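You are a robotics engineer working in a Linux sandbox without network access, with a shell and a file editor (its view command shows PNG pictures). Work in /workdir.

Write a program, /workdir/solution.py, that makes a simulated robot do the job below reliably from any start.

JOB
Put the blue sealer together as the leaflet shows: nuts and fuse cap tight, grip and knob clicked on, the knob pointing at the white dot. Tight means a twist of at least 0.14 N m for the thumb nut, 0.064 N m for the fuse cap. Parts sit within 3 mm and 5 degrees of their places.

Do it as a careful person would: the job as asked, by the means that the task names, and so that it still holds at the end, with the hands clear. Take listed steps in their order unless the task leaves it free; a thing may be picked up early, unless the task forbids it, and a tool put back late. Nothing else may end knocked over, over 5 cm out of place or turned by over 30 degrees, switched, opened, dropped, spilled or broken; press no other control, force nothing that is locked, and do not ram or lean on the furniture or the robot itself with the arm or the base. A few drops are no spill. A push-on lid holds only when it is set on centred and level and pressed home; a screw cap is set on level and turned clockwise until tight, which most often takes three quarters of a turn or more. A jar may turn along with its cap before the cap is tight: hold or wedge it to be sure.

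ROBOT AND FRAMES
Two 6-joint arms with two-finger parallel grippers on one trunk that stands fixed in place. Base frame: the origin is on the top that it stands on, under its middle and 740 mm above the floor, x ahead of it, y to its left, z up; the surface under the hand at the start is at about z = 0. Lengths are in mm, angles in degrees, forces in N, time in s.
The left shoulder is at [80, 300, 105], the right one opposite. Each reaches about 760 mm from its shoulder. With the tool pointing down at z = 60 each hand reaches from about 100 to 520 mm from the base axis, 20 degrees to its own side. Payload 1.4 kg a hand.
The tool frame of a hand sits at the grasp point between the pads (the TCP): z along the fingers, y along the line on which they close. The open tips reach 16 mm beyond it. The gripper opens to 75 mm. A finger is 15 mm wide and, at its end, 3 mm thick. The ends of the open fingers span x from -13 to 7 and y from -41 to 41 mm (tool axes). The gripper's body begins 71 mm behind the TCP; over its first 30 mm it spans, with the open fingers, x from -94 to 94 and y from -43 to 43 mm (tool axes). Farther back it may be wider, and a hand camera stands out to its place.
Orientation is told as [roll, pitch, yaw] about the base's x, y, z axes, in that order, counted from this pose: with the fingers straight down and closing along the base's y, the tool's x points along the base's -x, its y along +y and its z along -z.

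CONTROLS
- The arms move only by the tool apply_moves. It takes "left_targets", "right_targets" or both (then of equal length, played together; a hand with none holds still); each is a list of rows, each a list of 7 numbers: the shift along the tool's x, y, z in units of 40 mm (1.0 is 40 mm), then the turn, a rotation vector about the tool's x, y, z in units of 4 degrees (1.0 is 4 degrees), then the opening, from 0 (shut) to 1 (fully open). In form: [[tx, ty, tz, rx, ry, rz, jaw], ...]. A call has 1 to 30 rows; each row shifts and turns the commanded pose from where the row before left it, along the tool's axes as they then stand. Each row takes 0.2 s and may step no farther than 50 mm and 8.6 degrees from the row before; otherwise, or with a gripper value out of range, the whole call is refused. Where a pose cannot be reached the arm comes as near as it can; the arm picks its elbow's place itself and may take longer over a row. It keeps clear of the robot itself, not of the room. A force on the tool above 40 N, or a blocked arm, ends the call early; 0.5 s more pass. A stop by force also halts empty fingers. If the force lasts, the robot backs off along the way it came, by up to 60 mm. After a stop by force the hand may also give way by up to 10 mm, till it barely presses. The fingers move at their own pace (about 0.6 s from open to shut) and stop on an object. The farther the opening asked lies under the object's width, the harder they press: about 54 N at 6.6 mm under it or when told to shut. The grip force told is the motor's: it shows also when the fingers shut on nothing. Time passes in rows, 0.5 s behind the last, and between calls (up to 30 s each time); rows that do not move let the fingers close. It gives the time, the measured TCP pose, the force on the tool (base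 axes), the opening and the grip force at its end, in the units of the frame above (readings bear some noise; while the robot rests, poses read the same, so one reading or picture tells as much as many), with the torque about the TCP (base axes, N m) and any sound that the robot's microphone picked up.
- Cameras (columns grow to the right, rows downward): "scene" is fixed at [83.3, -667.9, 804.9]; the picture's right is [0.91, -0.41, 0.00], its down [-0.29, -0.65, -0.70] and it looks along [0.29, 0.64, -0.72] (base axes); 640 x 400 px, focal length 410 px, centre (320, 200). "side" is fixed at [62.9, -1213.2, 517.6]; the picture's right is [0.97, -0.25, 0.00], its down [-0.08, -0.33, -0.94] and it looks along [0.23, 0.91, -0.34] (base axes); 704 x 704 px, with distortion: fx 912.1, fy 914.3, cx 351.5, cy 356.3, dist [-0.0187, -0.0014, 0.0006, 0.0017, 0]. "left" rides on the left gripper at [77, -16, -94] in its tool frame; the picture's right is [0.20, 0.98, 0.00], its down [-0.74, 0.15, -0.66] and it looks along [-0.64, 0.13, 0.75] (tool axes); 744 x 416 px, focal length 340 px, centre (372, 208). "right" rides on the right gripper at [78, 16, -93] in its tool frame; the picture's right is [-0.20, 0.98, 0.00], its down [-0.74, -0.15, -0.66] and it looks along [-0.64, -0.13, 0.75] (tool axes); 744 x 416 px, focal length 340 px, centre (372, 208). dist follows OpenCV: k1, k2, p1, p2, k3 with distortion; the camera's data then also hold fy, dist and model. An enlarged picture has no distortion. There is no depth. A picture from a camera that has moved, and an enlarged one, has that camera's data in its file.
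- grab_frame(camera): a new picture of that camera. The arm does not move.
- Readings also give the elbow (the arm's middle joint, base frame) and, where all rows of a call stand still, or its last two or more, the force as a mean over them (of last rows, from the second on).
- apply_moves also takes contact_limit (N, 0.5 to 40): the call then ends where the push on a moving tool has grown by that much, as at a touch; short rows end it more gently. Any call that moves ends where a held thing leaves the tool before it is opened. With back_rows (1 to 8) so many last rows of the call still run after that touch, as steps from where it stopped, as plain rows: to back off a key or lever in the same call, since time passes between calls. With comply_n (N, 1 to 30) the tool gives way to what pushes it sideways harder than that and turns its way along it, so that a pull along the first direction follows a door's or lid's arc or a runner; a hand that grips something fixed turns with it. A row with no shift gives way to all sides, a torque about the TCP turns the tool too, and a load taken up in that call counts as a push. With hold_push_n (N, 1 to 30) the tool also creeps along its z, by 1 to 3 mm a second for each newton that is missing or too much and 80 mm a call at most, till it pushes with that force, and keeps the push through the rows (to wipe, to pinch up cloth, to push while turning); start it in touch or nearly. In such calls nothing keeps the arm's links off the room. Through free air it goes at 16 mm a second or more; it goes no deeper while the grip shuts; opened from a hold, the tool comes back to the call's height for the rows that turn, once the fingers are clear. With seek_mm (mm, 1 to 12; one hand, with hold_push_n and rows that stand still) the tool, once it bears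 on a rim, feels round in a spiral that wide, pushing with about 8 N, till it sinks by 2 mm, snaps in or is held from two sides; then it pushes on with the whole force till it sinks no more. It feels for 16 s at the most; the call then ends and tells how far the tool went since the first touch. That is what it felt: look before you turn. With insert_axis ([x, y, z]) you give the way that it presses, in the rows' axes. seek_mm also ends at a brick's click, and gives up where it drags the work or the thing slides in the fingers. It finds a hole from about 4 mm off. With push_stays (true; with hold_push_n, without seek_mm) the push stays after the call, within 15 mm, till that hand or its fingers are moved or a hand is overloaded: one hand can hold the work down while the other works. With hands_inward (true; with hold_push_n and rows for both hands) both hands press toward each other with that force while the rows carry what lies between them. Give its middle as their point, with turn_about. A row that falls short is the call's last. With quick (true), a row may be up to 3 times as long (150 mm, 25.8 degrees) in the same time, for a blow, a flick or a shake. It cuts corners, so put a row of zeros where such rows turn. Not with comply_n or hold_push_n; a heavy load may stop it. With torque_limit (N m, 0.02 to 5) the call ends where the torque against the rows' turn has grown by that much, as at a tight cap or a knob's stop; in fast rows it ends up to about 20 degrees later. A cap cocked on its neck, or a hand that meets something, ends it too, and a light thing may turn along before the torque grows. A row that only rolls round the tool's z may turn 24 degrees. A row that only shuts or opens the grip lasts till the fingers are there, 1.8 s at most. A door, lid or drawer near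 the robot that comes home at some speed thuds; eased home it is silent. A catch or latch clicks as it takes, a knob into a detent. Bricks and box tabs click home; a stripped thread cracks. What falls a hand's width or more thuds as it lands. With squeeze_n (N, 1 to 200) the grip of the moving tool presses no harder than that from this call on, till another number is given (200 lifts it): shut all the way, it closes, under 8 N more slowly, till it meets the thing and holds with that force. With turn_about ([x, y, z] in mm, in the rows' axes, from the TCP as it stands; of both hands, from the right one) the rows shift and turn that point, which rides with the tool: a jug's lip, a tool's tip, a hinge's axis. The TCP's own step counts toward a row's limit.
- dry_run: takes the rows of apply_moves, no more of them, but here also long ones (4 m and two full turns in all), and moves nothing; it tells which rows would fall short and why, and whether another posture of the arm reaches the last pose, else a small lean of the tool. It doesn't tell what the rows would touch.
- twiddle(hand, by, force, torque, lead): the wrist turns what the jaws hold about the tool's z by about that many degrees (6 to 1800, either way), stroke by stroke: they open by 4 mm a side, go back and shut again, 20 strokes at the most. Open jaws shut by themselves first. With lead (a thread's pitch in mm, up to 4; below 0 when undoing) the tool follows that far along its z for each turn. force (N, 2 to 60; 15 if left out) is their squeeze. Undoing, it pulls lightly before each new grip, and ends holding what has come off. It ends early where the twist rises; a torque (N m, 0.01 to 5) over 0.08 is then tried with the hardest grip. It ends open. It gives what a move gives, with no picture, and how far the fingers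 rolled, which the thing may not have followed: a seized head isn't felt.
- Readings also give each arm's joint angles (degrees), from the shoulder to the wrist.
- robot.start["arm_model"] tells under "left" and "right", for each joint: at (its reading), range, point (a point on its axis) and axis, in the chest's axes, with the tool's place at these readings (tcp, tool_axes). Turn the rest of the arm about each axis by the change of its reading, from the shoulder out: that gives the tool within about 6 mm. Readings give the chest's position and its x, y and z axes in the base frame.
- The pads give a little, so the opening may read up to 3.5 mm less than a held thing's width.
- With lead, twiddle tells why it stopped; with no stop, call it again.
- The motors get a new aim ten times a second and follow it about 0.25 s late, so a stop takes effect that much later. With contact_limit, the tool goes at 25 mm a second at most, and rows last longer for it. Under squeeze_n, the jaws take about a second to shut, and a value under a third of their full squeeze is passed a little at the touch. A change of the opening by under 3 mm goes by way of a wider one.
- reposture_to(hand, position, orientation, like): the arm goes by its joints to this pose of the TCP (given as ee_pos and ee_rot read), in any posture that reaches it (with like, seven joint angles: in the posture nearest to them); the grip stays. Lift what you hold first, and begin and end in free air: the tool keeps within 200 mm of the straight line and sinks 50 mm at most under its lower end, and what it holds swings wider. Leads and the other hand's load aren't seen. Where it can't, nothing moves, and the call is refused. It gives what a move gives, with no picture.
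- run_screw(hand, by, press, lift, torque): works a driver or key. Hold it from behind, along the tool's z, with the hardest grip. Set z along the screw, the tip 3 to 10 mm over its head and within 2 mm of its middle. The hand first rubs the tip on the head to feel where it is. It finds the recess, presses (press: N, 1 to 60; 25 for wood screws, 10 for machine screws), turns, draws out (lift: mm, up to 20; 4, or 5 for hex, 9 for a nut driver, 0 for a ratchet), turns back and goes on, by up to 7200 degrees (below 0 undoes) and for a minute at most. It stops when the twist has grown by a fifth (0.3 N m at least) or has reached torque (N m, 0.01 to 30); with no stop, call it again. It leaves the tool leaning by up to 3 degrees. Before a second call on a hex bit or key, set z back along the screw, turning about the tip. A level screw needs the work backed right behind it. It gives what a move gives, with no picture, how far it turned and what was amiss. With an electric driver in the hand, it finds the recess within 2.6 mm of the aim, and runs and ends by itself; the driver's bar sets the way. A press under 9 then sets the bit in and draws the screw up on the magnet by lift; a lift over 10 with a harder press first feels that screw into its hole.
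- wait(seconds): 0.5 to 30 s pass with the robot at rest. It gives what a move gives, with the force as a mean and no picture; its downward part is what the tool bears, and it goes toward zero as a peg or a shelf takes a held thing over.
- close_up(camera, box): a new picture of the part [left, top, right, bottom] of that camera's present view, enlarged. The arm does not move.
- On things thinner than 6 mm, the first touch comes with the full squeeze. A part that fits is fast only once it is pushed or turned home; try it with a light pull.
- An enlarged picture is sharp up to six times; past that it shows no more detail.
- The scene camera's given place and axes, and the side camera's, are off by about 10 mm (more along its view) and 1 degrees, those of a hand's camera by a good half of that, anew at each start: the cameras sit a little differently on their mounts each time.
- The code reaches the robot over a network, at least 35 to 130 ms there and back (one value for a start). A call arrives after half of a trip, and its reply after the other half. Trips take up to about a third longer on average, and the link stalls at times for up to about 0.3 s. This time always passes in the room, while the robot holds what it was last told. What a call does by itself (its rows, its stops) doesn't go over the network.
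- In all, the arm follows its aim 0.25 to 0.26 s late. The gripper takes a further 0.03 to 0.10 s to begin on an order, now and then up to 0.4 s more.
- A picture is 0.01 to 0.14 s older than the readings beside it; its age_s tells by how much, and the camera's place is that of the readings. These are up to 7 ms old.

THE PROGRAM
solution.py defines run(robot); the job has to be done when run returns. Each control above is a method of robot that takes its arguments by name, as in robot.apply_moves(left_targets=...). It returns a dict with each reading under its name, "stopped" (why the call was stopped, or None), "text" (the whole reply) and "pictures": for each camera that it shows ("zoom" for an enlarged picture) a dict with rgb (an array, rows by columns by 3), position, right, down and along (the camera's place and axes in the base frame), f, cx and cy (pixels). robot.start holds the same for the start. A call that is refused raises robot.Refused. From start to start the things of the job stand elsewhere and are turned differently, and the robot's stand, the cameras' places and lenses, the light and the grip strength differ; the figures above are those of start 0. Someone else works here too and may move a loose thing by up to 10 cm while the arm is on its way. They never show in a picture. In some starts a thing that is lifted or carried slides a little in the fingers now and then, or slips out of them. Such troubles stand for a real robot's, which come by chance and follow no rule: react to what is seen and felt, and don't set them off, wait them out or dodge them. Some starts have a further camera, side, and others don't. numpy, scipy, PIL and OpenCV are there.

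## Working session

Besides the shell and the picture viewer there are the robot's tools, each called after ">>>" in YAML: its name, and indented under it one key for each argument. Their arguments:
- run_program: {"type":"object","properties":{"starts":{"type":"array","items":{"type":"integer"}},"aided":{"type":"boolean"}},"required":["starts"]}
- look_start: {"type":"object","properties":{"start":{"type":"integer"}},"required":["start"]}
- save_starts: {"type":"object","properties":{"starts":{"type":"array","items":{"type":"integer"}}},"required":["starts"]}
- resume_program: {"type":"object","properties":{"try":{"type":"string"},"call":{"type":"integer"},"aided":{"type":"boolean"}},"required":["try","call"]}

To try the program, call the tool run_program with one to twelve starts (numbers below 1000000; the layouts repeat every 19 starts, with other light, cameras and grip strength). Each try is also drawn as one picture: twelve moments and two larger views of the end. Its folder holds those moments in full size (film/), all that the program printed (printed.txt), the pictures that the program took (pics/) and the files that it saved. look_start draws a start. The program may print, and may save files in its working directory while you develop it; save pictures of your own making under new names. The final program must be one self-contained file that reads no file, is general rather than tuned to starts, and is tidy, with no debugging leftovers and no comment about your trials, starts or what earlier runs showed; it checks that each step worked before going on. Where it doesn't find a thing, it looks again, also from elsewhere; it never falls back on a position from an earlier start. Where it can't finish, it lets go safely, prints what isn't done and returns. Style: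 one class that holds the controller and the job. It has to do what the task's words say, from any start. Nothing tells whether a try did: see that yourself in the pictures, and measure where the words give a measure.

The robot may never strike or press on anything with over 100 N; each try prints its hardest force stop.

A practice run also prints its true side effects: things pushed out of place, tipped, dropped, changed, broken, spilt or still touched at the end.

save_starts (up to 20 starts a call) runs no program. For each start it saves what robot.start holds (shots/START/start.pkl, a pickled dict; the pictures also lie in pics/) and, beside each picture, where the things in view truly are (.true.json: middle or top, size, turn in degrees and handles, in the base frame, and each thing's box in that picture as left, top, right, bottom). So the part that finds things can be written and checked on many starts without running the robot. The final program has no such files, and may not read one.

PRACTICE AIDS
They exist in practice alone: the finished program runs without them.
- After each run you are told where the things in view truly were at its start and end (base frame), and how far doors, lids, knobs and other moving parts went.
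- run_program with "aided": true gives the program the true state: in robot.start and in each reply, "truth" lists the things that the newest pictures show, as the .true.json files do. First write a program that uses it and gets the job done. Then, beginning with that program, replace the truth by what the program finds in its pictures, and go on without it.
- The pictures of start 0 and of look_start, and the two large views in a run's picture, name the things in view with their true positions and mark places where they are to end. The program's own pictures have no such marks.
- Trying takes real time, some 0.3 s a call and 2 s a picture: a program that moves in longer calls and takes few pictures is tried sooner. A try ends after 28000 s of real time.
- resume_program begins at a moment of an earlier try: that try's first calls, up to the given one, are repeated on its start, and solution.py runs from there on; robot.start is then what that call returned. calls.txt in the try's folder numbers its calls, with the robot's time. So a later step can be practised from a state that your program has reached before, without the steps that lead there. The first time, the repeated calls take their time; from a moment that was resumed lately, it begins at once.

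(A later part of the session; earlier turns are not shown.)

```bash
cd /workdir/dev; export OMP_NUM_THREADS=1; python mi.py 23 33 219 520 | grep -v "^ *miss" | cut -c1-150; echo; python mi.py 23 31 40 480 | cut -c1-150; echo; python mi.py 23 37 40 370 | grep -v "^ *miss"| cut -c1-150
```

```text
227 plan insulating bar left 1.99 True False 1.0 False
238 gripped insulating bar 13.2 [-0.6 -0.6  0.9  0.2  0.2 -0. ]
246 load 0.95 [-1.3  0.5 -2.8  0.   0.4 -0.1] [0.93, 0.88] est [-3.4 -6.  35. ] 0.6 true [-4.7 -6.1 35. ] -180 1 F [ 1. -1.  0.]
252 load 0.91 [-0.   0.4 -0.2 -0.   0.1 -0.2] [0.86, 0.94] est [ 0.5 -2.3 15.3] -0.0 true [ 0.1 -2.7 15. ] 179 0 F [-1. -1.  0.]
259 load 0.96 [ 0.2  0.4  0.4 -0.  -0.2 -0.2] [0.89, 0.6] est [-2.2 -1.9 12.4] 0.0 true [-3.  -1.9 12. ] -180 0 F [-1.  1.  0.]
264 load 0.89 [-0.2  0.6 -0.3 -0.   0.1 -0.4] [0.89, 0.94] est [-0.3 -1.6 15. ] 0.3 true [-1.  -1.7 15. ] -180 0 F [ 0. -1.  0.]
269 load 0.85 [ 0.1  0.8  0.2  0.   0.1 -0.3] [0.93, 0.94] est [-1.  -1.  14.9] 0.1 true [-2.  -1.8 15. ] -180 0 F [-0. -1.  1.]
274 load 0.95 [-0.1  0.4 -0.1 -0.   0.  -0.5] [0.91, 0.84] est [-2.  -2.3 12.4] 0.4 true [-3.  -1.9 12. ] -180 0 F [ 1. -1.  7.]
280 load 0.93 [ 0.   0.4 -0.2 -0.   0.2 -0.5] [0.96, 0.93] est [-3.6  0.9 11.9] -0.3 true [-4.3  1.  11. ] 179 1 F [ 1. -1.  3.]
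334 load 0.94 [ 0.   0.5  0.1 -0.   0.2 -0.6] [0.96, 0.95] est [-1.5 -6.6 12.4] -0.1 true [-2.6 -6.9 12. ] 179 0 F [ 1. -2.  4.]
344 load 0.93 [ 0.1  0.4 -0.3 -0.  -0.1 -0.7] [0.88, 0.93] est [-0.3 -1.5 14.3] -0.2 true [-1.  -1.7 14. ] 179 0 F [-1. -0.  0.]
349 load 0.92 [-0.3  0.5  0.2 -0.   0.2 -0.7] [0.87, 0.91] est [-0.4 -1.2 15.9] -0.1 true [-1.1 -0.8 15. ] 179 0 F [ 0. -1.  0.]
355 load 0.92 [ 0.   0.5 -0.1 -0.   0.  -0.7] [0.88, 0.93] est [-0.3 -1.1 15. ] 0.0 true [-1.1 -0.8 14. ] 179 0 F [-0. -1.  0.]
360 load 0.89 [ 0.5  0.6  0.2  0.   0.6 -0.2] [0.95, 0.88] est [-3.2 -0.  10.1] -0.3 true [-4.2 -0.  10. ] -180 2 F [ 0. -1.  4.]
366 load 0.87 [ 0.   0.6 -0.1 -0.   0.3 -0.4] [0.95, 0.78] est [-4.9 -0.2 11.1] 0.2 true [-5.2 -0.1 11. ] -180 1 F [-0. -1.  1.]
419 load 0.95 [-0.3  0.5 -0.  -0.   0.3 -0.6] [0.96, 0.95] est [-0.1 -5.3 12.3] 0.1 true [-0.7 -5.7 12. ] -180 0 F [ 0. -1.  5.]
419 setback Setback('the insulating bar does not go in')
429 plan insulating bar left 2.17 True False 1.0 False
440 gripped insulating bar 12.9 [-0.2  0.2 -0.2  0.   0.1  0.2]
448 load 0.96 [-0.1  0.4 -2.4 -0.   0.4 -0.5] [0.95, 0.87] est [  0.9 -11.   35. ] 0.6 true [ -0.2 -10.7  35. ] -180 0 F [-2.  0.  0.]
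454 load 0.91 [ 0.3  1.1  0.   0.  -0.1 -0.1] [0.92, 0.84] est [-1.6 -0.3 14.4] -0.3 true [-2.1 -0.8 14. ] -180 0 F [-0. -1. -0.]
459 load 0.9 [-0.3  0.4 -0.3  0.   0.2 -0.6] [0.88, 0.85] est [-0.2 -2.2 15.6] 0.4 true [-0.9 -2.7 15. ] -180 0 F [-1.  0.  0.]
465 load 0.93 [ 0.2  0.4 -0.1 -0.   0.  -0.7] [0.86, 0.84] est [-0.5 -1.6 15.4] 0.3 true [-1.  -1.7 15. ] -180 0 F [ 1. -1.  0.]
471 load 0.9 [-0.   1.   0.3  0.  -0.2 -0.2] [0.92, 0.84] est [-1.  -0.2 14.5] -0.5 true [-2.1 -0.8 14. ] -180 0 F [ 0.  0. -0.]
476 load 0.95 [ 0.3  0.4 -0.1 -0.   0.1 -0.6] [0.9, 0.67] est [-1.9 -0.8 11.2] 0.7 true [-2.1 -0.8 11. ] -180 1 F [ 1. -2.  4.]
482 load 0.96 [ 0.1  0.5 -0.2 -0.   0.7 -0.8] [0.96, 0.65] est [-3.6  0.5 10.9] -0.1 true [-4.2 -0.  11. ] 179 2 F [ 1. -1.  2.]

76 plan insulating bar left 2.57 True False 1.0 False
82 gripped insulating bar 13.1 [-0.2  0.8  0.9 -0.2 -0.2  0.6]
90 load 0.64 [ 3.8  1.1  1.8 -0.   0.2 -0.8] [0.89, 0.42] est [-5.2 -3.7 30.3] 1.4 true [39.3 -4.3 35. ] -179 1 F [-1. -2. -1.]
       miss [23.5  7.5]
100 load 0.65 [ 2.4  1.3  2.4 -0.   0.3 -1.6] [0.88, 0.42] est [-3.4  1.4 18.8] 0.6 true [44.2 -0.1 27. ] -180 7 F [-0.  2. 10.]
       miss [12.3  4.1]
110 load 0.57 [ 1.   1.  -1.9 -0.  -1.8 -1.8] [0.89, 0.35] est [-3.8  1.8 16. ] 0.7 true [45.1  0.9 24. ] -180 10 F [ 1.  2. 12.]
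       miss [11.1  4.5]
120 load 0.62 [-0.1  0.9  0.1  0.  -1.5 -1.8] [0.88, 0.41] est [-3.7  3.1 17. ] -0.3 true [45.1  1.9 24. ] 179 10 F [ 0.  1. 14.]
       miss [10.3  5.1]
129 load 0.75 [ -0.6   0.4  -5.   -0.  -13.1   0.9] [0.87, 0.39] est [ 1.6  0.6 11.6] -2.4 true [48.2 -2.  22. ] 179 13 F [ 0.  1. 17.]
       miss [20.6  6.1]
134 load 0.62 [-6.5  0.7  3.9  0.1  2.7 -0.3] [0.87, 0.44] est [ 4.9 -1.7 20. ] 0.2 true [47.3 -2.  26. ] -180 8 F [-2.  1. 17.]
       miss [13.2  5.3]
140 load 0.71 [-0.1  0.6 -4.9 -0.2 -8.8  0.8] [0.88, 0.34] est [ 4.6  0.3 13.5] -2.1 true [44.2 -1.1 22. ] 179 12 F [-0.  1. 15.]
       miss [21.5  8.2]
144 setback Setback('the left arm was stopped: out of reach')
153 plan insulating bar left 2.19 True False 1.0 False
163 gripped insulating bar 13.3 [ 0.5 -0.8  1.   0.1  0.1  0.1]
171 load 0.82 [-5.9  0.3 -9.7  0.  -7.9 -0.6] [0.88, 0.4] est [ 7.9 -3.  38.7] 0.6 true [19.3 -3.  40. ] -179 8 F [-2.  0. -1.]
       miss [41.2 10.3]
178 load 0.91 [-11.    0.3  -1.9   0.1  -0.2  -0.5] [0.95, 0.86] est [10.5  0.1 14.9] 0.0 true [10.2 -0.3 15. ] -180 0 F [ 0. -0.  1.]
       miss [ 8.1 10.5]
183 load 0.91 [-0.1  0.2 -0.3  0.1  0.4 -0.6] [0.95, 0.86] est [-0.5  0.4 15.1] 0.1 true [-0.8 -0.7 15. ] -180 0 F [-0. -1.  2.]
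       miss [8.4 0.8]
188 load 0.9 [-0.1  0.2  0.1  0.1 -0.1 -0.5] [0.96, 0.86] est [-0.5  0.3 15. ] -0.1 true [-0.8 -0.7 15. ] -180 0 F [ 1. -1.  8.]
       miss [8.3 0.7]
194 load 0.9 [ 0.2  0.2  0.1  0.1  0.2 -0.5] [0.91, 0.85] est [-1.1  0.7 15. ] 0.0 true [-0.9  0.3 15. ] -180 1 F [-1. -1.  6.]
       miss [8.  1.4]
249 load 0.91 [-0.2  0.   0.1  0.1 -0.1 -0.6] [0.87, 0.71] est [-1.7 -3.4 14.7] 0.3 true [-1.7 -3.7 15. ] -180 0 F [-0. -0.  5.]
       miss [7.9 4.2]
258 load 0.93 [ 0.1  0.2 -0.1  0.1 -0.  -0.5] [0.96, 0.85] est [ 1.3  0.9 14.8] -0.2 true [ 1.1  0.4 15. ] -180 0 F [ 0. -2.  4.]
       miss [7.9 1.7]
265 load 0.93 [-0.   0.2 -0.2  0.1  0.1 -0.5] [0.91, 0.86] est [-1.9  1.  15. ] 0.1 true [-1.9  0.3 15. ] -180 1 F [-2.  0.  2.]
       miss [8.  2.3]
270 load 0.94 [-0.1  0.2  0.5  0.1 -0.1 -0.4] [0.91, 0.75] est [-1.   0.9 14.9] 0.0 true [-0.9  0.3 15. ] -180 0 F [ 1. -0. -0.]
       miss [8.1 1.3]
275 load 0.86 [-0.7  0.2 -0.2  0.  -0.1 -0.3] [0.95, 0.74] est [-0.4  0.7 14.7] -0.0 true [-0.9  0.3 14. ] -180 1 F [ 1. -1.  6.]
       miss [8.6 0.9]
281 load 0.89 [ 0.1  0.1 -0.3  0.   0.1 -0.4] [0.96, 0.83] est [-1.   1.2 15. ] -0.1 true [-1.9  0.3 15. ] -180 1 F [-0. -2.  8.]
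       miss [8.5 1.7]
343 load 0.92 [ 0.5  0.   0.3  0.1  0.1 -0.6] [0.84, 0.74] est [-2.3 -2.8 14.7] 0.2 true [-2.7 -3.8 14. ] -180 1 F [ 1. -2.  5.]
       miss [8.1 3.8]
343 setback Setback('the insulating bar does not go in')
352 plan insulating bar left 2.46 True False 0.99 False
360 gripped insulating bar 0.0 [ 0.1  0.   0.1 -0.1  0.1 -0.1]
360 setback Setback('the insulating bar was not caught')
366 plan insulating bar left 2.16 True False 1.0 False
377 gripped insulating bar 12.7 [ 0.4  0.8 -0.3  0.2 -0.1 -0.2]
385 load 0.98 [ 0.3  0.3 -1.9 -0.   0.1 -0.3] [0.95, 0.91] est [ 0.2  3.7 36.3] 179.5 true [ 0.   3.3 37. ] 0 91 F [-1. -1.  1.]
       miss [29.4  4.4]
392 load 0.96 [ 0.5  1.1 -0.5 -0.  -0.1 -0.4] [0.83, 0.92] est [ 0.8  0.4 15.2] -179.8 true [ 0.1  0.3 15. ] 1 91 F [-1. -1. -1.]
       miss [8.3 1. ]
399 load 0.95 [-0.7 -0.2  0.7  0.   0.1 -0.3] [0.81, 0.93] est [ 0.2  3.2 14.4] 180.0 true [ 1.1  2.4 15. ] 0 91 F [-1. -2. -1.]
       miss [7.5 3.3]
407 load 0.92 [ 0.3  0.3 -0.3 -0.  -0.  -0.4] [0.77, 0.93] est [ 0.6  0.2 14.1] -179.8 true [ 0.1  0.3 15. ] 1 90 F [ 0. -1. -1.]
       miss [7.1 0.7]
412 load 0.91 [-0.2  0.1  0.1  0.   0.1 -0.2] [0.7, 0.94] est [ 0.4  2.7 11.4] 179.9 true [ 1.1  2.4 12. ] 0 91 F [0. 0. 4.]
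       miss [4.6 3. ]
418 load 0.97 [ 0.2  0.2 -0.1 -0.  -0.2 -0.4] [0.92, 0.93] est [ 0.4  7.9 11.5] -179.8 true [ 0.9  7.4 12. ] 1 92 F [-0. -0.  3.]
       miss [4.5 8.4]
476 load 0.91 [ 0.3  1.2 -0.6 -0.   0.3  0.2] [0.83, 0.94] est [ 4.9  1.1 12. ] 179.3 true [ 5.1  1.5 12. ] 0 90 F [2. 1. 6.]
       miss [5.4 5.3]

53 plan insulating bar left 2.72 True False 1.0 False
63 gripped insulating bar 12.9 [-0.6  0.6  1.8 -0.2 -0.  -0.2]
66 setback Setback('the insulating bar slipped out of the left hand')
75 plan insulating bar left 3.28 True False 1.0 False
85 gripped insulating bar 0.1 [-0.5 -0.7  0.   0.   0.1  0.2]
85 setback Setback('the insulating bar was not caught')
93 plan insulating bar left 3.15 True False 1.0 False
104 gripped insulating bar 13.2 [ 0.8  0.2  0.4  0.   0.3 -0.1]
112 load 0.95 [ 1.6 -0.2 -1.3  0.  -0.2 -0.1] [0.94, 0.64] est [-0.5 -0.9 34.3] 0.8 true [-1.1 -1.1 35. ] -180 90 F [-0. -1.  0.]
119 load 0.94 [ 0.3  0.2 -0.3  0.   0.3 -0.4] [0.91, 0.88] est [ 1.2 -1.3 15.1] -0.3 true [ 0.8 -2.2 15. ] 179 90 F [1. 0. 0.]
126 load 0.93 [-0.2  0.1 -0.2  0.  -0.  -0.1] [0.93, 0.88] est [ 0.9 -0.1 14.2] -0.2 true [ 1.  -0.3 14. ] -180 90 F [-2.  2. -1.]
131 load 0.96 [-0.1 -0.1  0.1  0.  -0.1 -0.2] [0.96, 0.84] est [ 1.1  0.7 12.2] 0.1 true [ 1.1  0.7 12. ] -180 89 F [ 1. -1.  5.]
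137 load 0.94 [ 0.1  0.1 -0.   0.   0.  -0.3] [0.97, 0.83] est [ 0.1  3.4 12.1] 0.3 true [ 0.3  2.8 12. ] -180 89 F [-2.  1.  1.]
192 load 0.96 [ 0.   0.2  0.9 -0.  -0.3 -0.4] [0.92, 0.52] est [ 3.9 -2.8 11.7] 0.1 true [ 3.7 -3.5 12. ] -180 89 F [-1. -1.  4.]
199 load 0.95 [-0.1 -0.1 -0.9  0.  -0.  -0.3] [0.95, 0.86] est [ 1.   0.  15.9] 0.0 true [ 1.  -0.3 16. ] -180 90 F [-2.  1. -0.]
204 load 0.95 [ 0.   0.1  0.   0.  -0.1 -0.3] [0.97, 0.81] est [ 0.7  1.9 12.1] -0.0 true [ 0.2  1.8 12. ] -180 89 F [ 1. -2.  4.]
210 load 0.94 [ 0.   0.  -0.1  0.  -0.1 -0.3] [0.94, 0.85] est [-0.5  5.2 12. ] 0.1 true [-0.6  4.9 12. ] -180 88 F [-0.  1.  2.]
270 load 0.97 [-0.1  0.2  0.8  0.  -0.4 -0.4] [0.93, 0.69] est [ 2.8 -2.9 11.6] 0.1 true [ 2.7 -3.4 12. ] -180 89 F [ 2. -2.  4.]
270 setback Setback('the insulating bar does not go in')
279 plan insulating bar left 3.28 True False 1.0 False
290 gripped insulating bar 13.2 [-0.4 -0.3  0.6 -0.   0.2  0. ]
298 load 0.95 [ 2.3  0.  -2.1 -0.   0.3 -0.5] [0.98, 0.6] est [-4.   1.7 36.1] 0.9 true [-3.9  1.2 36. ] -180 89 F [-1.  1. -1.]
305 load 0.93 [ 0.1  0.2  0.1 -0.   0.  -0.5] [0.94, 0.88] est [-0.  -0.4 15.3] 0.1 true [-0.1 -1.2 15. ] -180 90 F [ 1. -0.  0.]
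310 load 0.96 [-0.1 -0.  -0.2  0.   0.  -0.5] [0.95, 0.83] est [ 0.5  0.6 12.3] 0.0 true [ 0.1  0.8 12. ] 179 89 F [ 1. -2.  6.]
316 load 0.94 [-0.2 -0.2  0.2 -0.   0.1 -0.5] [0.92, 0.96] est [ 0.5 -0.2  7.1] 0.2 true [ 0.  -0.2  7. ] -180 90 F [ 0. -1.  3.]
325 inspect insulating bar 0.95 [ 0.4 -0.3  0.1  0.   0.1  0.2]
325 done insulating bar True
328 plan heating element left 1.91 True False 0.98 False
335 gripped heating element 3.0 [-0.6  0.5  0.1 -0.2 -0.1  0. ]
343 load 0.96 [-1.3 -0.   0.7 -0.1  0.4 -0.4] [0.92, 0.92] est [-6.1  1.2 50.7] 1.2 true [-6.9  1.4 51. ] -179 1 F [-2.  0. -1.]
349 load 0.95 [ 0.1 -0.1  0.  -0.1 -0.  -0.4] [0.88, 0.87] est [ 2.8 -1.4 34. ] -0.5 true [ 2.9 -1.4 34. ] 179 0 F [-1.  1.  0.]
355 load 0.93 [ 0.  -0.  -0.1 -0.1  0.1 -0.4] [0.86, 0.83] est [ 0.7 -0.1 32.3] -0.0 true [ 0.  -0.2 33. ] 179 0 F [ 1. -1. -1.]
360 load 0.94 [-0.1  0.1  0.4 -0.1 -0.2 -0.4] [0.89, 0.72] est [-0.3 -0.4 20.7] 0.1 true [-1.  -0.1 21. ] -180 0 F [ 1.  0. -1.]
369 inspect heating element 0.96 [-0.2 -0.3  0.   0.   0.1 -0. ]
369 done heating element True
```

```bash
cd /workdir; wc -l src/*.py; cat src/d_job.py
```

```text
   172 src/a_geometry.py
   348 src/b_vision.py
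   214 src/c_models.py
   496 src/d_job.py
   210 src/e_find.py
   126 src/f_plan.py
   337 src/g_handle.py
   302 src/h_fit.py
  2205 total

# ---------------------------------------------------------------- the job

FULL_OPENING = 75.0
ROW_MM, ROW_DEGREES = 42.0, 7.5
SAFE_HEIGHT = 65.0  # above whatever may lie unseen on the table
PARKED = np.array([0, -40, 18, -14, 0, 0.0])
FRICTION = np.array([0.25, 0.52, 0.46, 0.37, 0.35, 0.34])  # how far each joint trails its command
RUN_UP = np.array([0.75, 0.9, 0.9, -0.9, -0.8, 0.8])  # the way from just above a posture into it


class Setback(Exception):
    """A step did not work out and has to be tried anew."""


@dataclass(eq=False)
class Part:
    """A part that is not yet in its place: where it lies, or how it is held, or where it was lost."""
    kind: SimpleNamespace
    pose: np.ndarray = None
    in_hand: np.ndarray = None
    grasp: int = None
    lost_at: np.ndarray = None
    fallen: bool = False
    clicked: bool = False
    pushes: int = 0

    def middle(self):
        return self.lost_at if self.pose is None else apply(self.pose, self.kind.middle)[0]

    def lose(self, fallen=True):
        self.lost_at, self.pose, self.in_hand, self.fallen = self.middle(), None, None, self.fallen or fallen

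    def caught_at(self, opening):
        width = self.kind.widths[self.grasp]
        return opening > max(width - 4.5, 1)


class SealerAssembly:
    """Drives both arms through the assembly."""

    def __init__(self, robot):
        self.robot, self.reply = robot, robot.start
        self.random = np.random.default_rng(1)
        self.read = {hand: read_tool(self.reply, hand) for hand in SIDES}
        self.aim, self.aimless = dict(self.read), set(SIDES)
        self.jaw = dict.fromkeys(SIDES, FULL_OPENING)
        self.roots, self.offsets = dict(ROOTS), {hand: np.zeros(6) for hand in SIDES}
        self.sag, self.arrivals = {hand: np.zeros(6) for hand in SIDES}, dict.fromkeys(SIDES, 0)
        self.told_mount = {hand: inverse(self.read[hand]) @ read_camera(robot.start["pictures"][hand]) for hand in SIDES}
        self.mount = dict(self.told_mount)
        self.grey = {hand: np.median(hue_of(LOGS[robot.start["pictures"][hand]["rgb"]]), (0, 1)) for hand in SIDES}
        self.load = dict.fromkeys(SIDES)
        self.base, self.base_lost, self.sealer, self.fixtures = None, False, list(BASE), []
        self.parts = [Part(kind) for kind, _ in STEPS]
        self.first_mount, self.survey_views, self.first_places, self.setbacks = None, [], [], 0
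        self.mistakes, self.refused = [], {hand: [] for hand in SIDES}
        self.limits = np.array([(-200, -390, 90), (570, 390, 800)], float)

    def note(self, *words):
        pass

    # -------- state

    def joints(self, hand):
        """The true joint angles, worked out from the tool's pose, which is told more finely than they are."""
        return joints_for(ROOTS[hand], self.read[hand]) + self.offsets[hand]

    def tool(self, hand):
        return tool_at(self.roots[hand], self.joints(hand))

    def opening(self, hand):
        return self.reply[hand + "_grip_width"]

    def call(self, control, **arguments):
        try:
            reply = getattr(self.robot, control)(**arguments)
        except self.robot.Refused as refusal:
            raise Setback(f"{control} was refused: {refusal}") from refusal
        if "left_ee_pos" in reply:
            self.reply, self.read = reply, {hand: read_tool(reply, hand) for hand in SIDES}
        for part in self.parts[:1]:
            part.clicked |= part.kind.clicks and "snap" in str(reply.get("heard"))
        return reply

    def check_loads(self):
        """Takes note of a load that has slipped out of the fingers."""
        for hand, part in self.load.items():
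            if part is not None and not part.caught_at(self.opening(hand)):
                part.pose, self.load[hand] = self.tool(hand) @ part.in_hand, None
                part.lose()
                raise Setback(f"the {part.kind.name} slipped out of the {hand} hand")

    # -------- what is in the way

    def things(self, without=()):
        """The bodies and pose of everything that stands in the room."""
        loose = [(part.kind.bodies, part.pose) for part in self.parts if part.pose is not None and part not in without]
        bench = [] if self.base is None else [(self.sealer, self.base), (NEXT_PLACE, shift(470, self.base[1, 3] - 440) @ LEANING)]
        return [(STAND, SAME)] + self.fixtures + loose + bench

    def gaps(self, middles, radii, without=(), floor=True):
        """How far balls stay from the things, the walls and the table; beyond 30 mm, only roughly."""
        gaps = np.minimum(middles - self.limits[0], self.limits[1] - middles)[..., :2 + floor].min(-1) - radii
        radii = np.broadcast_to(radii, gaps.shape)
        for bodies, pose in self.things(without):
            corners = corners_of(bodies)
            near = length(middles - apply(pose, corners.mean(0))) - radii < length(corners - corners.mean(0)).max() + 30
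            gaps[near] = np.minimum(gaps[near], distance_to(bodies, apply(inverse(pose), middles[near])) - radii[near])
        return gaps

    def clearance(self, hand, joints, opening, load=(), without=(), other=None, aloof=0):
        """How far the arm, in each of the given postures, stays from everything. The robot itself keeps it well
        away from its trunk and shoulders, and it is to stay `aloof` from the other arm."""
        joints, rival = np.atleast_2d(joints), OTHER[hand]
        middles, radii = arm_balls(hand, self.roots[hand], joints, opening, load)
        upper_arm, wrist, body = len(LINK_BALLS[1]), sum(map(len, LINK_BALLS.values())), len(radii) - len(load)
        gaps = self.gaps(middles[:, upper_arm:], radii[upper_arm:], without).min(1)
        gaps = np.minimum(gaps, self.limits[1, Y] - middles[:, upper_arm - 1:upper_arm + 1, Y].max(1) - radii[upper_arm - 1] - 22)
        gaps = np.minimum(gaps, (distance_to(STAND, middles[:, upper_arm:body]) - radii[upper_arm:body]).min(1) - 26)
        for i in range(upper_arm + 4):
            gaps = np.minimum(gaps, (length(middles[:, wrist:] - middles[:, i:i + 1]) - radii[wrist:] - radii[i]).min(1) - 18 * (i < upper_arm))
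        others = arm_balls(rival, self.roots[rival], self.joints(rival) if other is None else other, self.opening(rival),
                           () if self.load[rival] in without else self.load_balls(rival))
        return np.minimum(gaps, apart(middles, radii, *others) - aloof)

    def height(self, hand, joints, load=()):
        """How far above the table a hand and its load stay."""
        middles, radii = arm_balls(hand, self.roots[hand], joints, self.jaw[hand], load)
        return (middles[..., Z] - radii).min(-1)

    def leeway(self, hand, joints):
        """How many degrees a posture keeps from the ends of the joints' travel, or from having the wrist over the shoulder."""
        read = joints - self.offsets[hand]
        shoulder, elbow, wrist = np.moveaxis(np.radians(read[..., 1:4].cumsum(-1)), -1, 0)
        out = 20 + 264 * np.sin(shoulder) + 245 * np.cos(elbow) + 60 * np.sin(elbow) - 74 * np.sin(wrist)
        return np.min([np.minimum(read - LOWEST, HIGHEST - read).min(-1), joints[..., 2] - LOWEST[2], (out - 45) / 5], 0)

    def load_balls(self, hand):
        part = self.load[hand]
        return () if part is None else np.c_[apply(part.in_hand, part.kind.balls[:, :3]), part.kind.balls[:, 3]]

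    # -------- moving

    def play(self, hand, poses, **options):
        """Commands the tool through poses (as the robot reads them), in rows as long as may be."""
        path, stretch = [self.aim[hand]], 3 if options.get("quick") else 1
        for pose in poses:
            step = step_between(path[-1], pose)
            count = int(max(length(step[:3]) / (ROW_MM + 6), length(step[3:]) / (ROW_DEGREES + 0.8)) / stretch) + 1
            path += list(path[-1] @ nudge(np.outer(np.arange(1, count + 1) / count, step)))
        for first in range(0, len(path) - 1, 30):
            some = np.array(path[first:first + 31])
            rows = np.c_[step_between(some[:-1], some[1:]) / [40, 40, 40, 4, 4, 4], np.full(len(some) - 1, self.jaw[hand] / FULL_OPENING)]
            reply = self.call("apply_moves", **{hand + "_targets": rows.tolist()}, **options)
            short = any("out of reach" in key for key in reply)
            self.aim[hand] = some[-1]
            if reply["stopped"] or short:
                self.aim[hand] = self.read[hand]
                self.aimless.add(hand)
            self.check_loads()
            if short and length(step_between(self.aim[hand], path[-1])) > 15:
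                self.refused[hand] += [self.joints(hand), joints_for(ROOTS[hand], path[-1]) + self.offsets[hand]]
                return "out of reach"
            if reply["stopped"] and "left the tool" in reply["stopped"] and self.load[hand] is None:
                return self.play(hand, path[-1:], **options)
            if reply["stopped"]:
                return reply["stopped"]
        return None

    def route(self, hand, goal):
        """Postures that lead to the goal, on a low arch or by way of another, as clear of things as its ends allow."""
        start, load, root = self.joints(hand), self.load_balls(hand), self.roots[hand]
        opening = max(self.opening(hand), self.jaw[hand])
        ends = self.clearance(hand, np.array([start, goal]), opening, load)
        margin = np.minimum(ends[0] - 2 + np.arange(33), ends[1] - 2 + np.arange(33)[::-1])
        leeway = np.linspace(*self.leeway(hand, np.array([start, goal])), 33).clip(None, 3) - 0.5
        arch = shift(z=np.outer([0, 15, 30, 50, 75, 110], np.interp(np.arange(33), [0, 6, 26, 32], [0, 1, 1, 0])))
        arches = joints_for(root, arch @ tool_at(root, np.linspace(start, goal, 33)))
        wildness = np.linspace(0, 1, 300)[:, None] ** 0.75
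        vias = (start + goal) / 2 + wildness * (self.random.normal(size=(300, 6)) * [30, 45, 45, 40, 30, 30] - [0, 25, 5, -10, 0, 0])
        vias = vias.clip(LOWEST + 8, HIGHEST - 8)
        floor = np.linspace(*self.height(hand, np.array([start, goal]), load), 33).clip(None, SAFE_HEIGHT) - 3

        def paths(needed):
            yield from arches[(abs(np.diff(arches, axis=1)).max((1, 2)) < 20) & (self.random.random(6) > self.setbacks / 10)]
            for via in vias[self.clearance(hand, vias, opening, load) >= needed[16]]:
                yield np.vstack([np.linspace(start, via, 17)[:-1], np.linspace(via, goal, 17)])

        for needed in (np.minimum(margin, 15), np.minimum(margin, 6)):
            for path in paths(needed):
                if (self.leeway(hand, path) >= leeway).all() and (self.height(hand, path, load) >= floor).all() and all(
                        (self.clearance(hand, path[some], opening, load) >= needed[some]).all() for some in (np.s_[4::4], np.s_[1:])):
                    return path
        return self.detour(hand, np.array([start, goal]), opening, load)

    def detour(self, hand, ends, opening, load):
        """A way into or out of a narrow place, from trees of postures that grow from both its ends till they meet."""
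        def room(path):
            return np.c_[self.clearance(hand, path, opening, load), self.leeway(hand, path), self.height(hand, path, load)]

        least, trees = room(ends) - [2, 0.5, 3], [[end[None]] for end in ends]
        for count in range(300):
            target = (ends[count % 2] + PARKED) / 2 + self.random.normal(size=6) * 25
            for tree in (trees[count % 2], trees[1 - count % 2]):
                path = min(tree, key=lambda path: length(path[-1] - target))
                leg = np.linspace(path[-1], target, int(abs(target - path[-1]).max() / 2) + 2)[1:]
                needed = (least + abs(leg[:, None] - ends).max(2, keepdims=True) * [0.3, 0.1, 1]).min(1).clip(None, [8, 2.5, SAFE_HEIGHT - 3])
                tree.append(np.vstack([path, leg[:np.append((room(leg) >= needed).all(1), False).argmin()]]))
                target = tree[-1][-1]
            if np.array_equal(trees[0][-1][-1], trees[1][-1][-1]):
                return np.vstack([trees[0][-1], trees[1][-1][-2::-1]])
        raise Setback("there is no free way")

    def take_aim(self, hand):
        """Aims an arm anew at where it is: after a stop, its commanded pose is known only roughly."""
        position, orientation, like = (self.reply[hand + key] for key in ("_ee_pos", "_ee_rot", "_joint angles"))
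        aim = read_tool(self.reply, hand)
        with suppress(Setback):
            if not self.call("reposture_to", hand=hand, position=position, orientation=orientation, like=like)["stopped"]:
                self.aim[hand] = aim
                self.aimless.remove(hand)

    def go(self, hand, goal):
        """Moves through free air to a posture."""
        if hand in self.aimless:
            self.take_aim(hand)
        path = self.route(hand, goal)
        fine = np.vstack([np.linspace(a, b, 6)[1:] for a, b in zip(path, path[1:])])
        poses = tool_at(ROOTS[hand], fine - self.offsets[hand])
        steps = step_between(poses[:-1], poses[1:])
        effort = np.cumsum(np.maximum(length(steps[:, :3]) / ROW_MM, length(steps[:, 3:]) / ROW_DEGREES))
        marks = np.searchsorted(effort, np.linspace(0, effort[-1], int(effort[-1]) + 2)[1:-1])
        stopped = self.play(hand, [*poses[marks + 1], poses[-1]])
        self.sag[hand], self.arrivals[hand] = np.zeros(6), 0
        if stopped:
            raise Setback(f"the {hand} arm was stopped: {stopped}")

    def posture(self, hand, tool):
        """The posture for a pose of the tool, which is leaned outward if it has to be to get there."""
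        x, y, _ = place_of(inverse(self.roots[hand]) @ tool)
        radial = shift(*place_of(tool)) @ turn(Z, np.degrees(np.arctan2(y, x)))
        joints = joints_for(self.roots[hand], radial @ turn(Y, -np.arange(0, 40, 0.5)) @ inverse(radial) @ tool)
        within = self.leeway(hand, joints) > 1.5
        if not within.any():
            raise Setback("a pose is out of reach")
        return joints[within.argmax()]

    def lead(self, hand, postures, **options):
        """Leads the arm through postures, each joint aimed ahead by as much as sag and friction hold it back.
        Tells why it was stopped, if it was."""
        aims, trailing, heading = [], self.joints(hand), np.zeros(6)
        for posture in postures:
            moved = abs(posture - trailing) > 0.08
            heading, trailing = np.where(moved, np.sign(posture - trailing), heading), np.where(moved, posture, trailing)
            aims.append(posture + self.sag[hand] + FRICTION * heading - self.offsets[hand])
        return self.play(hand, tool_at(ROOTS[hand], np.clip(aims, LOWEST, HIGHEST)), **options)

    def steer(self, hand, postures, **options):
        stopped = self.lead(hand, postures, **options)
        if stopped:
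            raise Setback(f"the {hand} arm was stopped: {stopped}")

    def glide(self, hand, *tools, pace=4.0):
        """Moves the tool on straight lines through poses, by `pace` mm or degrees a row."""
        path = [self.tool(hand)]
        for tool in tools:
            step = step_between(path[-1], tool)
            count = int(max(length(step[:3]), length(step[3:])) / pace) + 1
            path += list(path[-1] @ nudge(np.outer(np.arange(1, count + 1) / count, step)))
        self.steer(hand, [self.posture(hand, tool) for tool in path[1:]])

    def arrive(self, hand, tool, within, points=((0, 0, 0),)):
        """Brings the tool to a pose near by, so that some points of it come within a distance of their places.
        The joints stick and have backlash, so they always come up to their angles from the same side."""
        goal = self.posture(hand, tool)
        places = apply(tool_at(self.roots[hand], goal), points)
        for attempt in range(6):
            self.steer(hand, goal - np.outer([1, 1, 2 / 3, 1 / 3, 0], RUN_UP))
            self.arrivals[hand] += 1
            self.sag[hand] += (goal - self.joints(hand)) / min(self.arrivals[hand], 3)
            miss = length((apply(self.tool(hand), points) - places) * [1, 1, 0.5]).max()
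            self.note("arrive", attempt, miss, self.sag[hand].copy())
            if miss < within * (1 + attempt / 8):
                break

    def grip(self, hand, opening, **options):
        self.jaw[hand] = min(opening, FULL_OPENING)
        self.play(hand, [self.aim[hand]], **options)

    # -------- looking

    def blockers(self, hand, tool, opening):
        """What may block the sight of a hand's camera: its own fingers first, then the arms."""
        other = links(self.roots[OTHER[hand]], self.joints(OTHER[hand]))
        own = links(self.roots[hand], joints_for(self.roots[hand], tool))
        return ([(hand_bodies(opening), tool, 1.0), (LINK_BODIES[1], own[1], 0), (hand_bodies(self.opening(OTHER[hand])), other[6], 2.0)]
                + [(bodies, other[link], 0) for link, bodies in LINK_BODIES.items()])

    def look(self, hand, at=None):
        """A new picture from a hand's camera, enlarged round the given points."""
        if at is None:
            picture = self.call("grab_frame", camera=hand)["pictures"][hand]
        else:
            whole = make_view(self.robot.start["pictures"][hand], self.tool(hand) @ self.mount[hand])
            pixels = project(whole, at).clip(0, whole.size)
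            half = whole.size / 2 * np.clip((np.ptp(pixels, axis=0) / whole.size).max(), 0.25, 1)
            middle = ((pixels.min(0) + pixels.max(0)) / 2).clip(half, whole.size - half)
            picture = self.call("close_up", camera=hand, box=[round(x) for x in (*middle - half, *middle + half)])["pictures"]["zoom"]
        self.read[hand] = read_camera(picture) @ inverse(self.told_mount[hand])
        tool = self.tool(hand)
        view = make_view(picture, tool @ self.mount[hand], self.blockers(hand, tool, self.opening(hand)), self.grey[hand])
        view.hand, view.read = hand, self.joints(hand) - self.offsets[hand]
        return view

    def park(self, hand):
        if abs(self.joints(hand) - PARKED).max() > 8:
            self.go(hand, PARKED)

    def nearest(self, place):
        return min(SIDES, key=lambda hand: abs(length(place - place_of(self.roots[hand])) - 280))

    def vantage(self, hand, points, distance, worth=None, unlike=(), crossing=()):
        """A posture from which a hand's camera sees the points well, from above or `crossing` some directions,
        and how well it sees each. Postures far from those in `unlike` are preferred."""
        across = len(crossing) > 0
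        count = 5000 if across else 2500
        worth = np.ones(len(points)) if worth is None else worth
        lens = make_view(self.robot.start["pictures"][hand], self.mount[hand], [(hand_bodies(self.jaw[hand]), SAME, 4.0)])
        pixels = grid(np.arange(4, lens.size[0], 8), np.arange(4, lens.size[1], 8))
        rays = np.c_[(pixels - lens.centre) / lens.focal, np.ones(len(pixels))]
        free = np.pad(in_sight(lens, apply(lens.camera, 400 * rays)).reshape(lens.size // 8), 1)
        aims = points[self.random.choice(len(points), count, p=worth / worth.sum())]
        azimuth = np.degrees(np.arctan2(aims[:, 1] - 300 * SIDES[hand], aims[:, 0] - 60))
        pitch, lean, roll, right, down, far = self.random.uniform(
            (-60, -45 - 20 * across, -112, -0.5, -0.5, distance[0]), (15, 45 + 20 * across, 112, 0.5, -0.1, distance[1]), (count, 6)).T
        tools = turn(Z, azimuth) @ turn(Y, pitch) @ turn(X, lean) @ turn(Z, roll) @ DOWN
        sights = unit(np.c_[right, down, np.ones(count)]) * far[:, None]
        tools = shift(*(aims - apply(tools @ lens.camera, sights[:, None])[:, 0]).T) @ tools
        joints = joints_for(self.roots[hand], tools)
        reached = (self.leeway(hand, joints) > 7) & (tools[:, Z, 3] > SAFE_HEIGHT + 25)
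        joints, cameras = joints[reached], tools[reached] @ lens.camera
        local = apply(inverse(cameras), points)
        u, v = np.moveaxis(((local[..., :2] / local[..., 2:].clip(1) * lens.focal + lens.centre) // 8 + 1).clip(0, np.array(free.shape) - 1).astype(int), -1, 0)
        steep = (cameras[:, None, 2, 3] - points[:, 2]) / length(local)
        angle = (steep - 0.4) / 0.4
        if across:
            angle = (1 - (unit(place_of(cameras)[:, None] - points) @ np.transpose(crossing)) ** 2).prod(-1)
            angle *= np.interp(steep, [0.15, 0.35, 0.6, 0.9], [0, 1, 1, 0.5])
        quality = free[u, v] * angle.clip(0, 1) * (np.mean(distance) / length(local)).clip(0, 1) ** (2 - across)
        liking = 1 - abs(joints - self.joints(hand)).max(1) / 900
        if len(unlike):
            liking = np.min([length((joints - other) * [1, 1, 1, 1, 1, 0.5]).clip(0, 70) for other in unlike], 0)
        ranked = np.argsort(-(quality @ worth) * liking)[:700]
        ranked = ranked[self.clearance(hand, joints[ranked], self.jaw[hand], self.load_balls(hand), aloof=30) > 18][:40 if across else 10]
        if not len(ranked):
            raise Setback("there is no place to look from")
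        arms = self.blockers(hand, self.tool(hand), self.jaw[hand])[2:] + [(*thing, 0) for thing in self.things(self.parts)]
        for i in ranked:
            lens.camera = cameras[i]
            lens.blockers = arms + [(LINK_BODIES[1], links(self.roots[hand], joints[i])[1], 0)]
            quality[i] *= in_sight(lens, points + UP)
        best = max(ranked, key=lambda i: quality[i] @ worth * liking[i])
        return joints[best], quality[best]

    # -------- calibration

    def calibrate_mount(self, hand):
        """Finds where a hand's camera sits from the way it sees the fingers."""
        fingers = hand_bodies(self.opening(hand))
        tips = [(x, y, z) for x, z in ((0, 28), (0, -25)) for y in (-52, 52)]
        views = [self.look(hand), self.look(hand, apply(self.tool(hand), tips))]
        for view in views:
            view.camera, view.blockers = self.mount[hand], []
        shifts = grid(*[np.arange(-18, 18.1, 1.5)] * 3, [0], [0], [0])
        tool, score = fit(views, fingers, SAME, (6, 6, 6, 0.35, 0.35, 0.35), 10, search(views[:1], fingers, SAME, shifts, 2.5)[0])
        if score < 0.4:
            raise Setback("the fingers were not made out")
        self.mount[hand] = inverse(tool) @ self.mount[hand]

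    def locate_base(self, view):
        """The base's pose in a picture, wherever it stands, or None."""
        slack = (40, 40, 40, 6, 6, 6)

        def merit(pose):
            return likeness(view, self.sealer, pose) * (abs(pose[2, 3] - BASE_HEIGHT) < 45 and pose[2, 2] > 0.98)

        if self.base is not None:
            pose = fit([view], self.sealer, self.base, slack, 8)[0]
            if merit(pose) > 0.5:
                return pose
        blueness = LOGS[cv2.blur(view.rgb, (7, 7))] @ TINTS["blue"]
        blue = cv2.morphologyEx(np.uint8(blueness - np.median(blueness) > 0.5), cv2.MORPH_CLOSE, np.ones((11, 11)))
        thickness = cv2.distanceTransform(blue, cv2.DIST_L2, 3)
        middle = on_level(view, np.array(np.unravel_index(thickness.argmax(), thickness.shape)[::-1]), 35)
        pixel = view.focal / length(middle - place_of(view.camera))
        guesses = shift(*middle[:2], BASE_HEIGHT) @ turn(Z, np.arange(0, 360, 7.5)) @ shift(-15, 30)
        coarse = [search([view], BASE[:2], guess, steps_round(guess, view, spaced(64, 8), spaced(30, 30), along=spaced(104, 8)), 5 * pixel, 60)
                  for guess in guesses]
        found = []
        for guess, _ in sorted(coarse, key=lambda result: -result[1])[:6]:
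            for bodies, size in ((BASE[:2], 4), (self.sealer, 3), (self.sealer, 1.5)):
                steps = steps_round(guess, view, spaced(2 * size, size), spaced(6 * size, 3 * size), spaced(size, size), spaced(size, size / 2))
                guess = search([view], bodies, guess, steps, 0.8 * size * pixel)[0]
            found.append(fit([view], self.sealer, guess, slack, 10)[0])
        pose = max(found, key=merit)
        self.note("base", merit(pose))
        return pose if merit(pose) > 0.45 else None

    def calibrate_arms(self, poses, sightings, views):
        """Finds the errors of the arms, and the poses of things on the table, that explain the sightings best.
        A sighting is a view, the number of a thing, some points of it and the pose in which the camera saw it."""
        spread = np.r_[1, 1, 1, 3, 2, 3, 0.5, 0.3, 0.5, 0.35, 0.35, 0.35, 15, 6, 4, 0.7, 0.7, 0.01]
        hands, reads, things, marks, seen = map(np.array, zip(*[
            (view.hand, view.read, thing, mark, apply(pose, mark)[0]) for view, thing, points, pose in sightings for mark in points]))
        first = {hand: joints_for(ROOTS[hand], read_tool(self.robot.start, hand)) for hand in SIDES}

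        def adopt(values):
            for hand, (offsets, mount, root) in zip(SIDES, (values[:36].reshape(2, 18) * spread).reshape(2, 3, 6)):
                self.offsets[hand], self.mount[hand] = offsets, nudge(mount) @ self.first_mount[hand]
                self.roots[hand] = ROOTS[hand] @ nudge(root)
            x, y, yaw = values[36:].reshape(-1, 3).T * 50
            return shift(*(place_of(poses) + np.c_[x, y, 0 * x]).T) @ turn(Z, yaw) @ shift(*-place_of(poses).T) @ poses

        def misfit(values):
            points, misfits = apply(adopt(values)[things], marks[:, None]), [values]
            for hand in SIDES:
                mine = hands == hand
                tools = tool_at(self.roots[hand], np.vstack([first[hand], reads[mine]]) + self.offsets[hand])
                expected = apply(inverse(tools[1:] @ self.mount[hand]), points[mine])[:, 0]
                misfits += [(place_of(tools[0]) - self.robot.start[hand + "_ee_pos"]) / 4,
                            ((unit(expected) - unit(seen[mine])) * length(seen[mine])[:, None]).ravel()]
            return np.concatenate(misfits)

        solution = least_squares(misfit, np.zeros(36 + 3 * len(poses)), loss="soft_l1", f_scale=2, max_nfev=25)
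        poses = adopt(solution.x)
        self.note("misfit", len(sightings), np.sqrt(np.mean(solution.fun[len(solution.x):] ** 2)), np.median(abs(solution.fun[len(solution.x):])))
        for view in views:
            tool = tool_at(self.roots[view.hand], view.read + self.offsets[view.hand])
            view.camera, view.blockers[0] = tool @ self.mount[view.hand], (hand_bodies(FULL_OPENING), tool, 1.5)
        return poses

    def calibrate(self):
        """Finds the base and looks at it from several postures of each arm."""
        for hand in SIDES:
            self.play(hand, [shift(z=25) @ self.aim[hand]])
            self.park(hand)
            self.calibrate_mount(hand)
        self.first_mount, sightings, views = dict(self.mount), [], self.survey_views
        table = grid(np.arange(250, 500, 40), np.arange(-300, 420, 40), [BASE_HEIGHT])
        unseen = np.ones(len(table))
        for hand in SIDES:
            tried = []
            while sum(view.hand == hand for view, *_ in sightings) < 4:
                if len(tried) > 12:
                    raise Setback("the base was not found")
                if self.base is None:
                    joints, quality = self.vantage(hand, table, (300, 450), unseen)
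                    unseen *= 1 - 0.7 * quality
                else:
                    joints, _ = self.vantage(hand, apply(self.base, BASE_TOP), (180, 400), unlike=tried)
                tried.append(joints)
                self.go(hand, joints)
                views.append(self.look(hand))
                pose = self.locate_base(views[-1])
                if pose is not None:
                    sightings.append((views[-1], 0, marks_of(BASE), inverse(views[-1].camera) @ pose))
                    self.base, = self.calibrate_arms(levelled(pose, BASE_HEIGHT)[None], sightings, views)
            self.park(hand)

    def relocate_base(self):
        """Looks for the base anew, for it may have been moved."""
        hand = self.nearest(place_of(self.base))
        self.park(OTHER[hand])
        self.go(hand, self.vantage(hand, apply(self.base, BASE_TOP), (280, 420))[0])
        pose = self.locate_base(self.look(hand))
        if pose is None:
            raise Setback("the base was not found")
        self.base, self.base_lost = levelled(pose, BASE_HEIGHT), False

    def recalibrate(self, views):
        """Calibrates the arms anew, with all things that have been found as landmarks."""
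        parts = [part for part in self.parts if part.pose is not None and part.kind.name not in (PIN.name, FUSE.name)]
        things = [(BASE, self.base), *self.fixtures, *((part.kind.bodies, part.pose) for part in parts)]
        sightings = []
        for number, ((bodies, pose), part) in enumerate(zip(things, [None] * (len(things) - len(parts)) + parts)):
            slack = (10, 10, 10, 2, 2, 2) if part is None else (5, 5, 1, 0.3, 0.3, 2)
            for view in best_views(self.screened(views, [part], bodies), bodies, pose, 16 if part is None else 5):
                guess = search([view], bodies, pose, steps_round(pose, view, spaced(9, 1.5)), 1.3)[0]
                guess = fit([view], bodies, guess, slack, 5)[0]
                if likeness(view, bodies, guess) > 0.5:
                    sightings.append((view, number, marks_of(bodies), inverse(view.camera) @ guess))
        self.base, *poses = self.calibrate_arms(np.array([pose for _, pose in things]), sightings, views)
        self.fixtures = [(bodies, poses.pop(0)) for bodies, _ in self.fixtures]
        for part in parts:
            part.pose = poses.pop(0)
```

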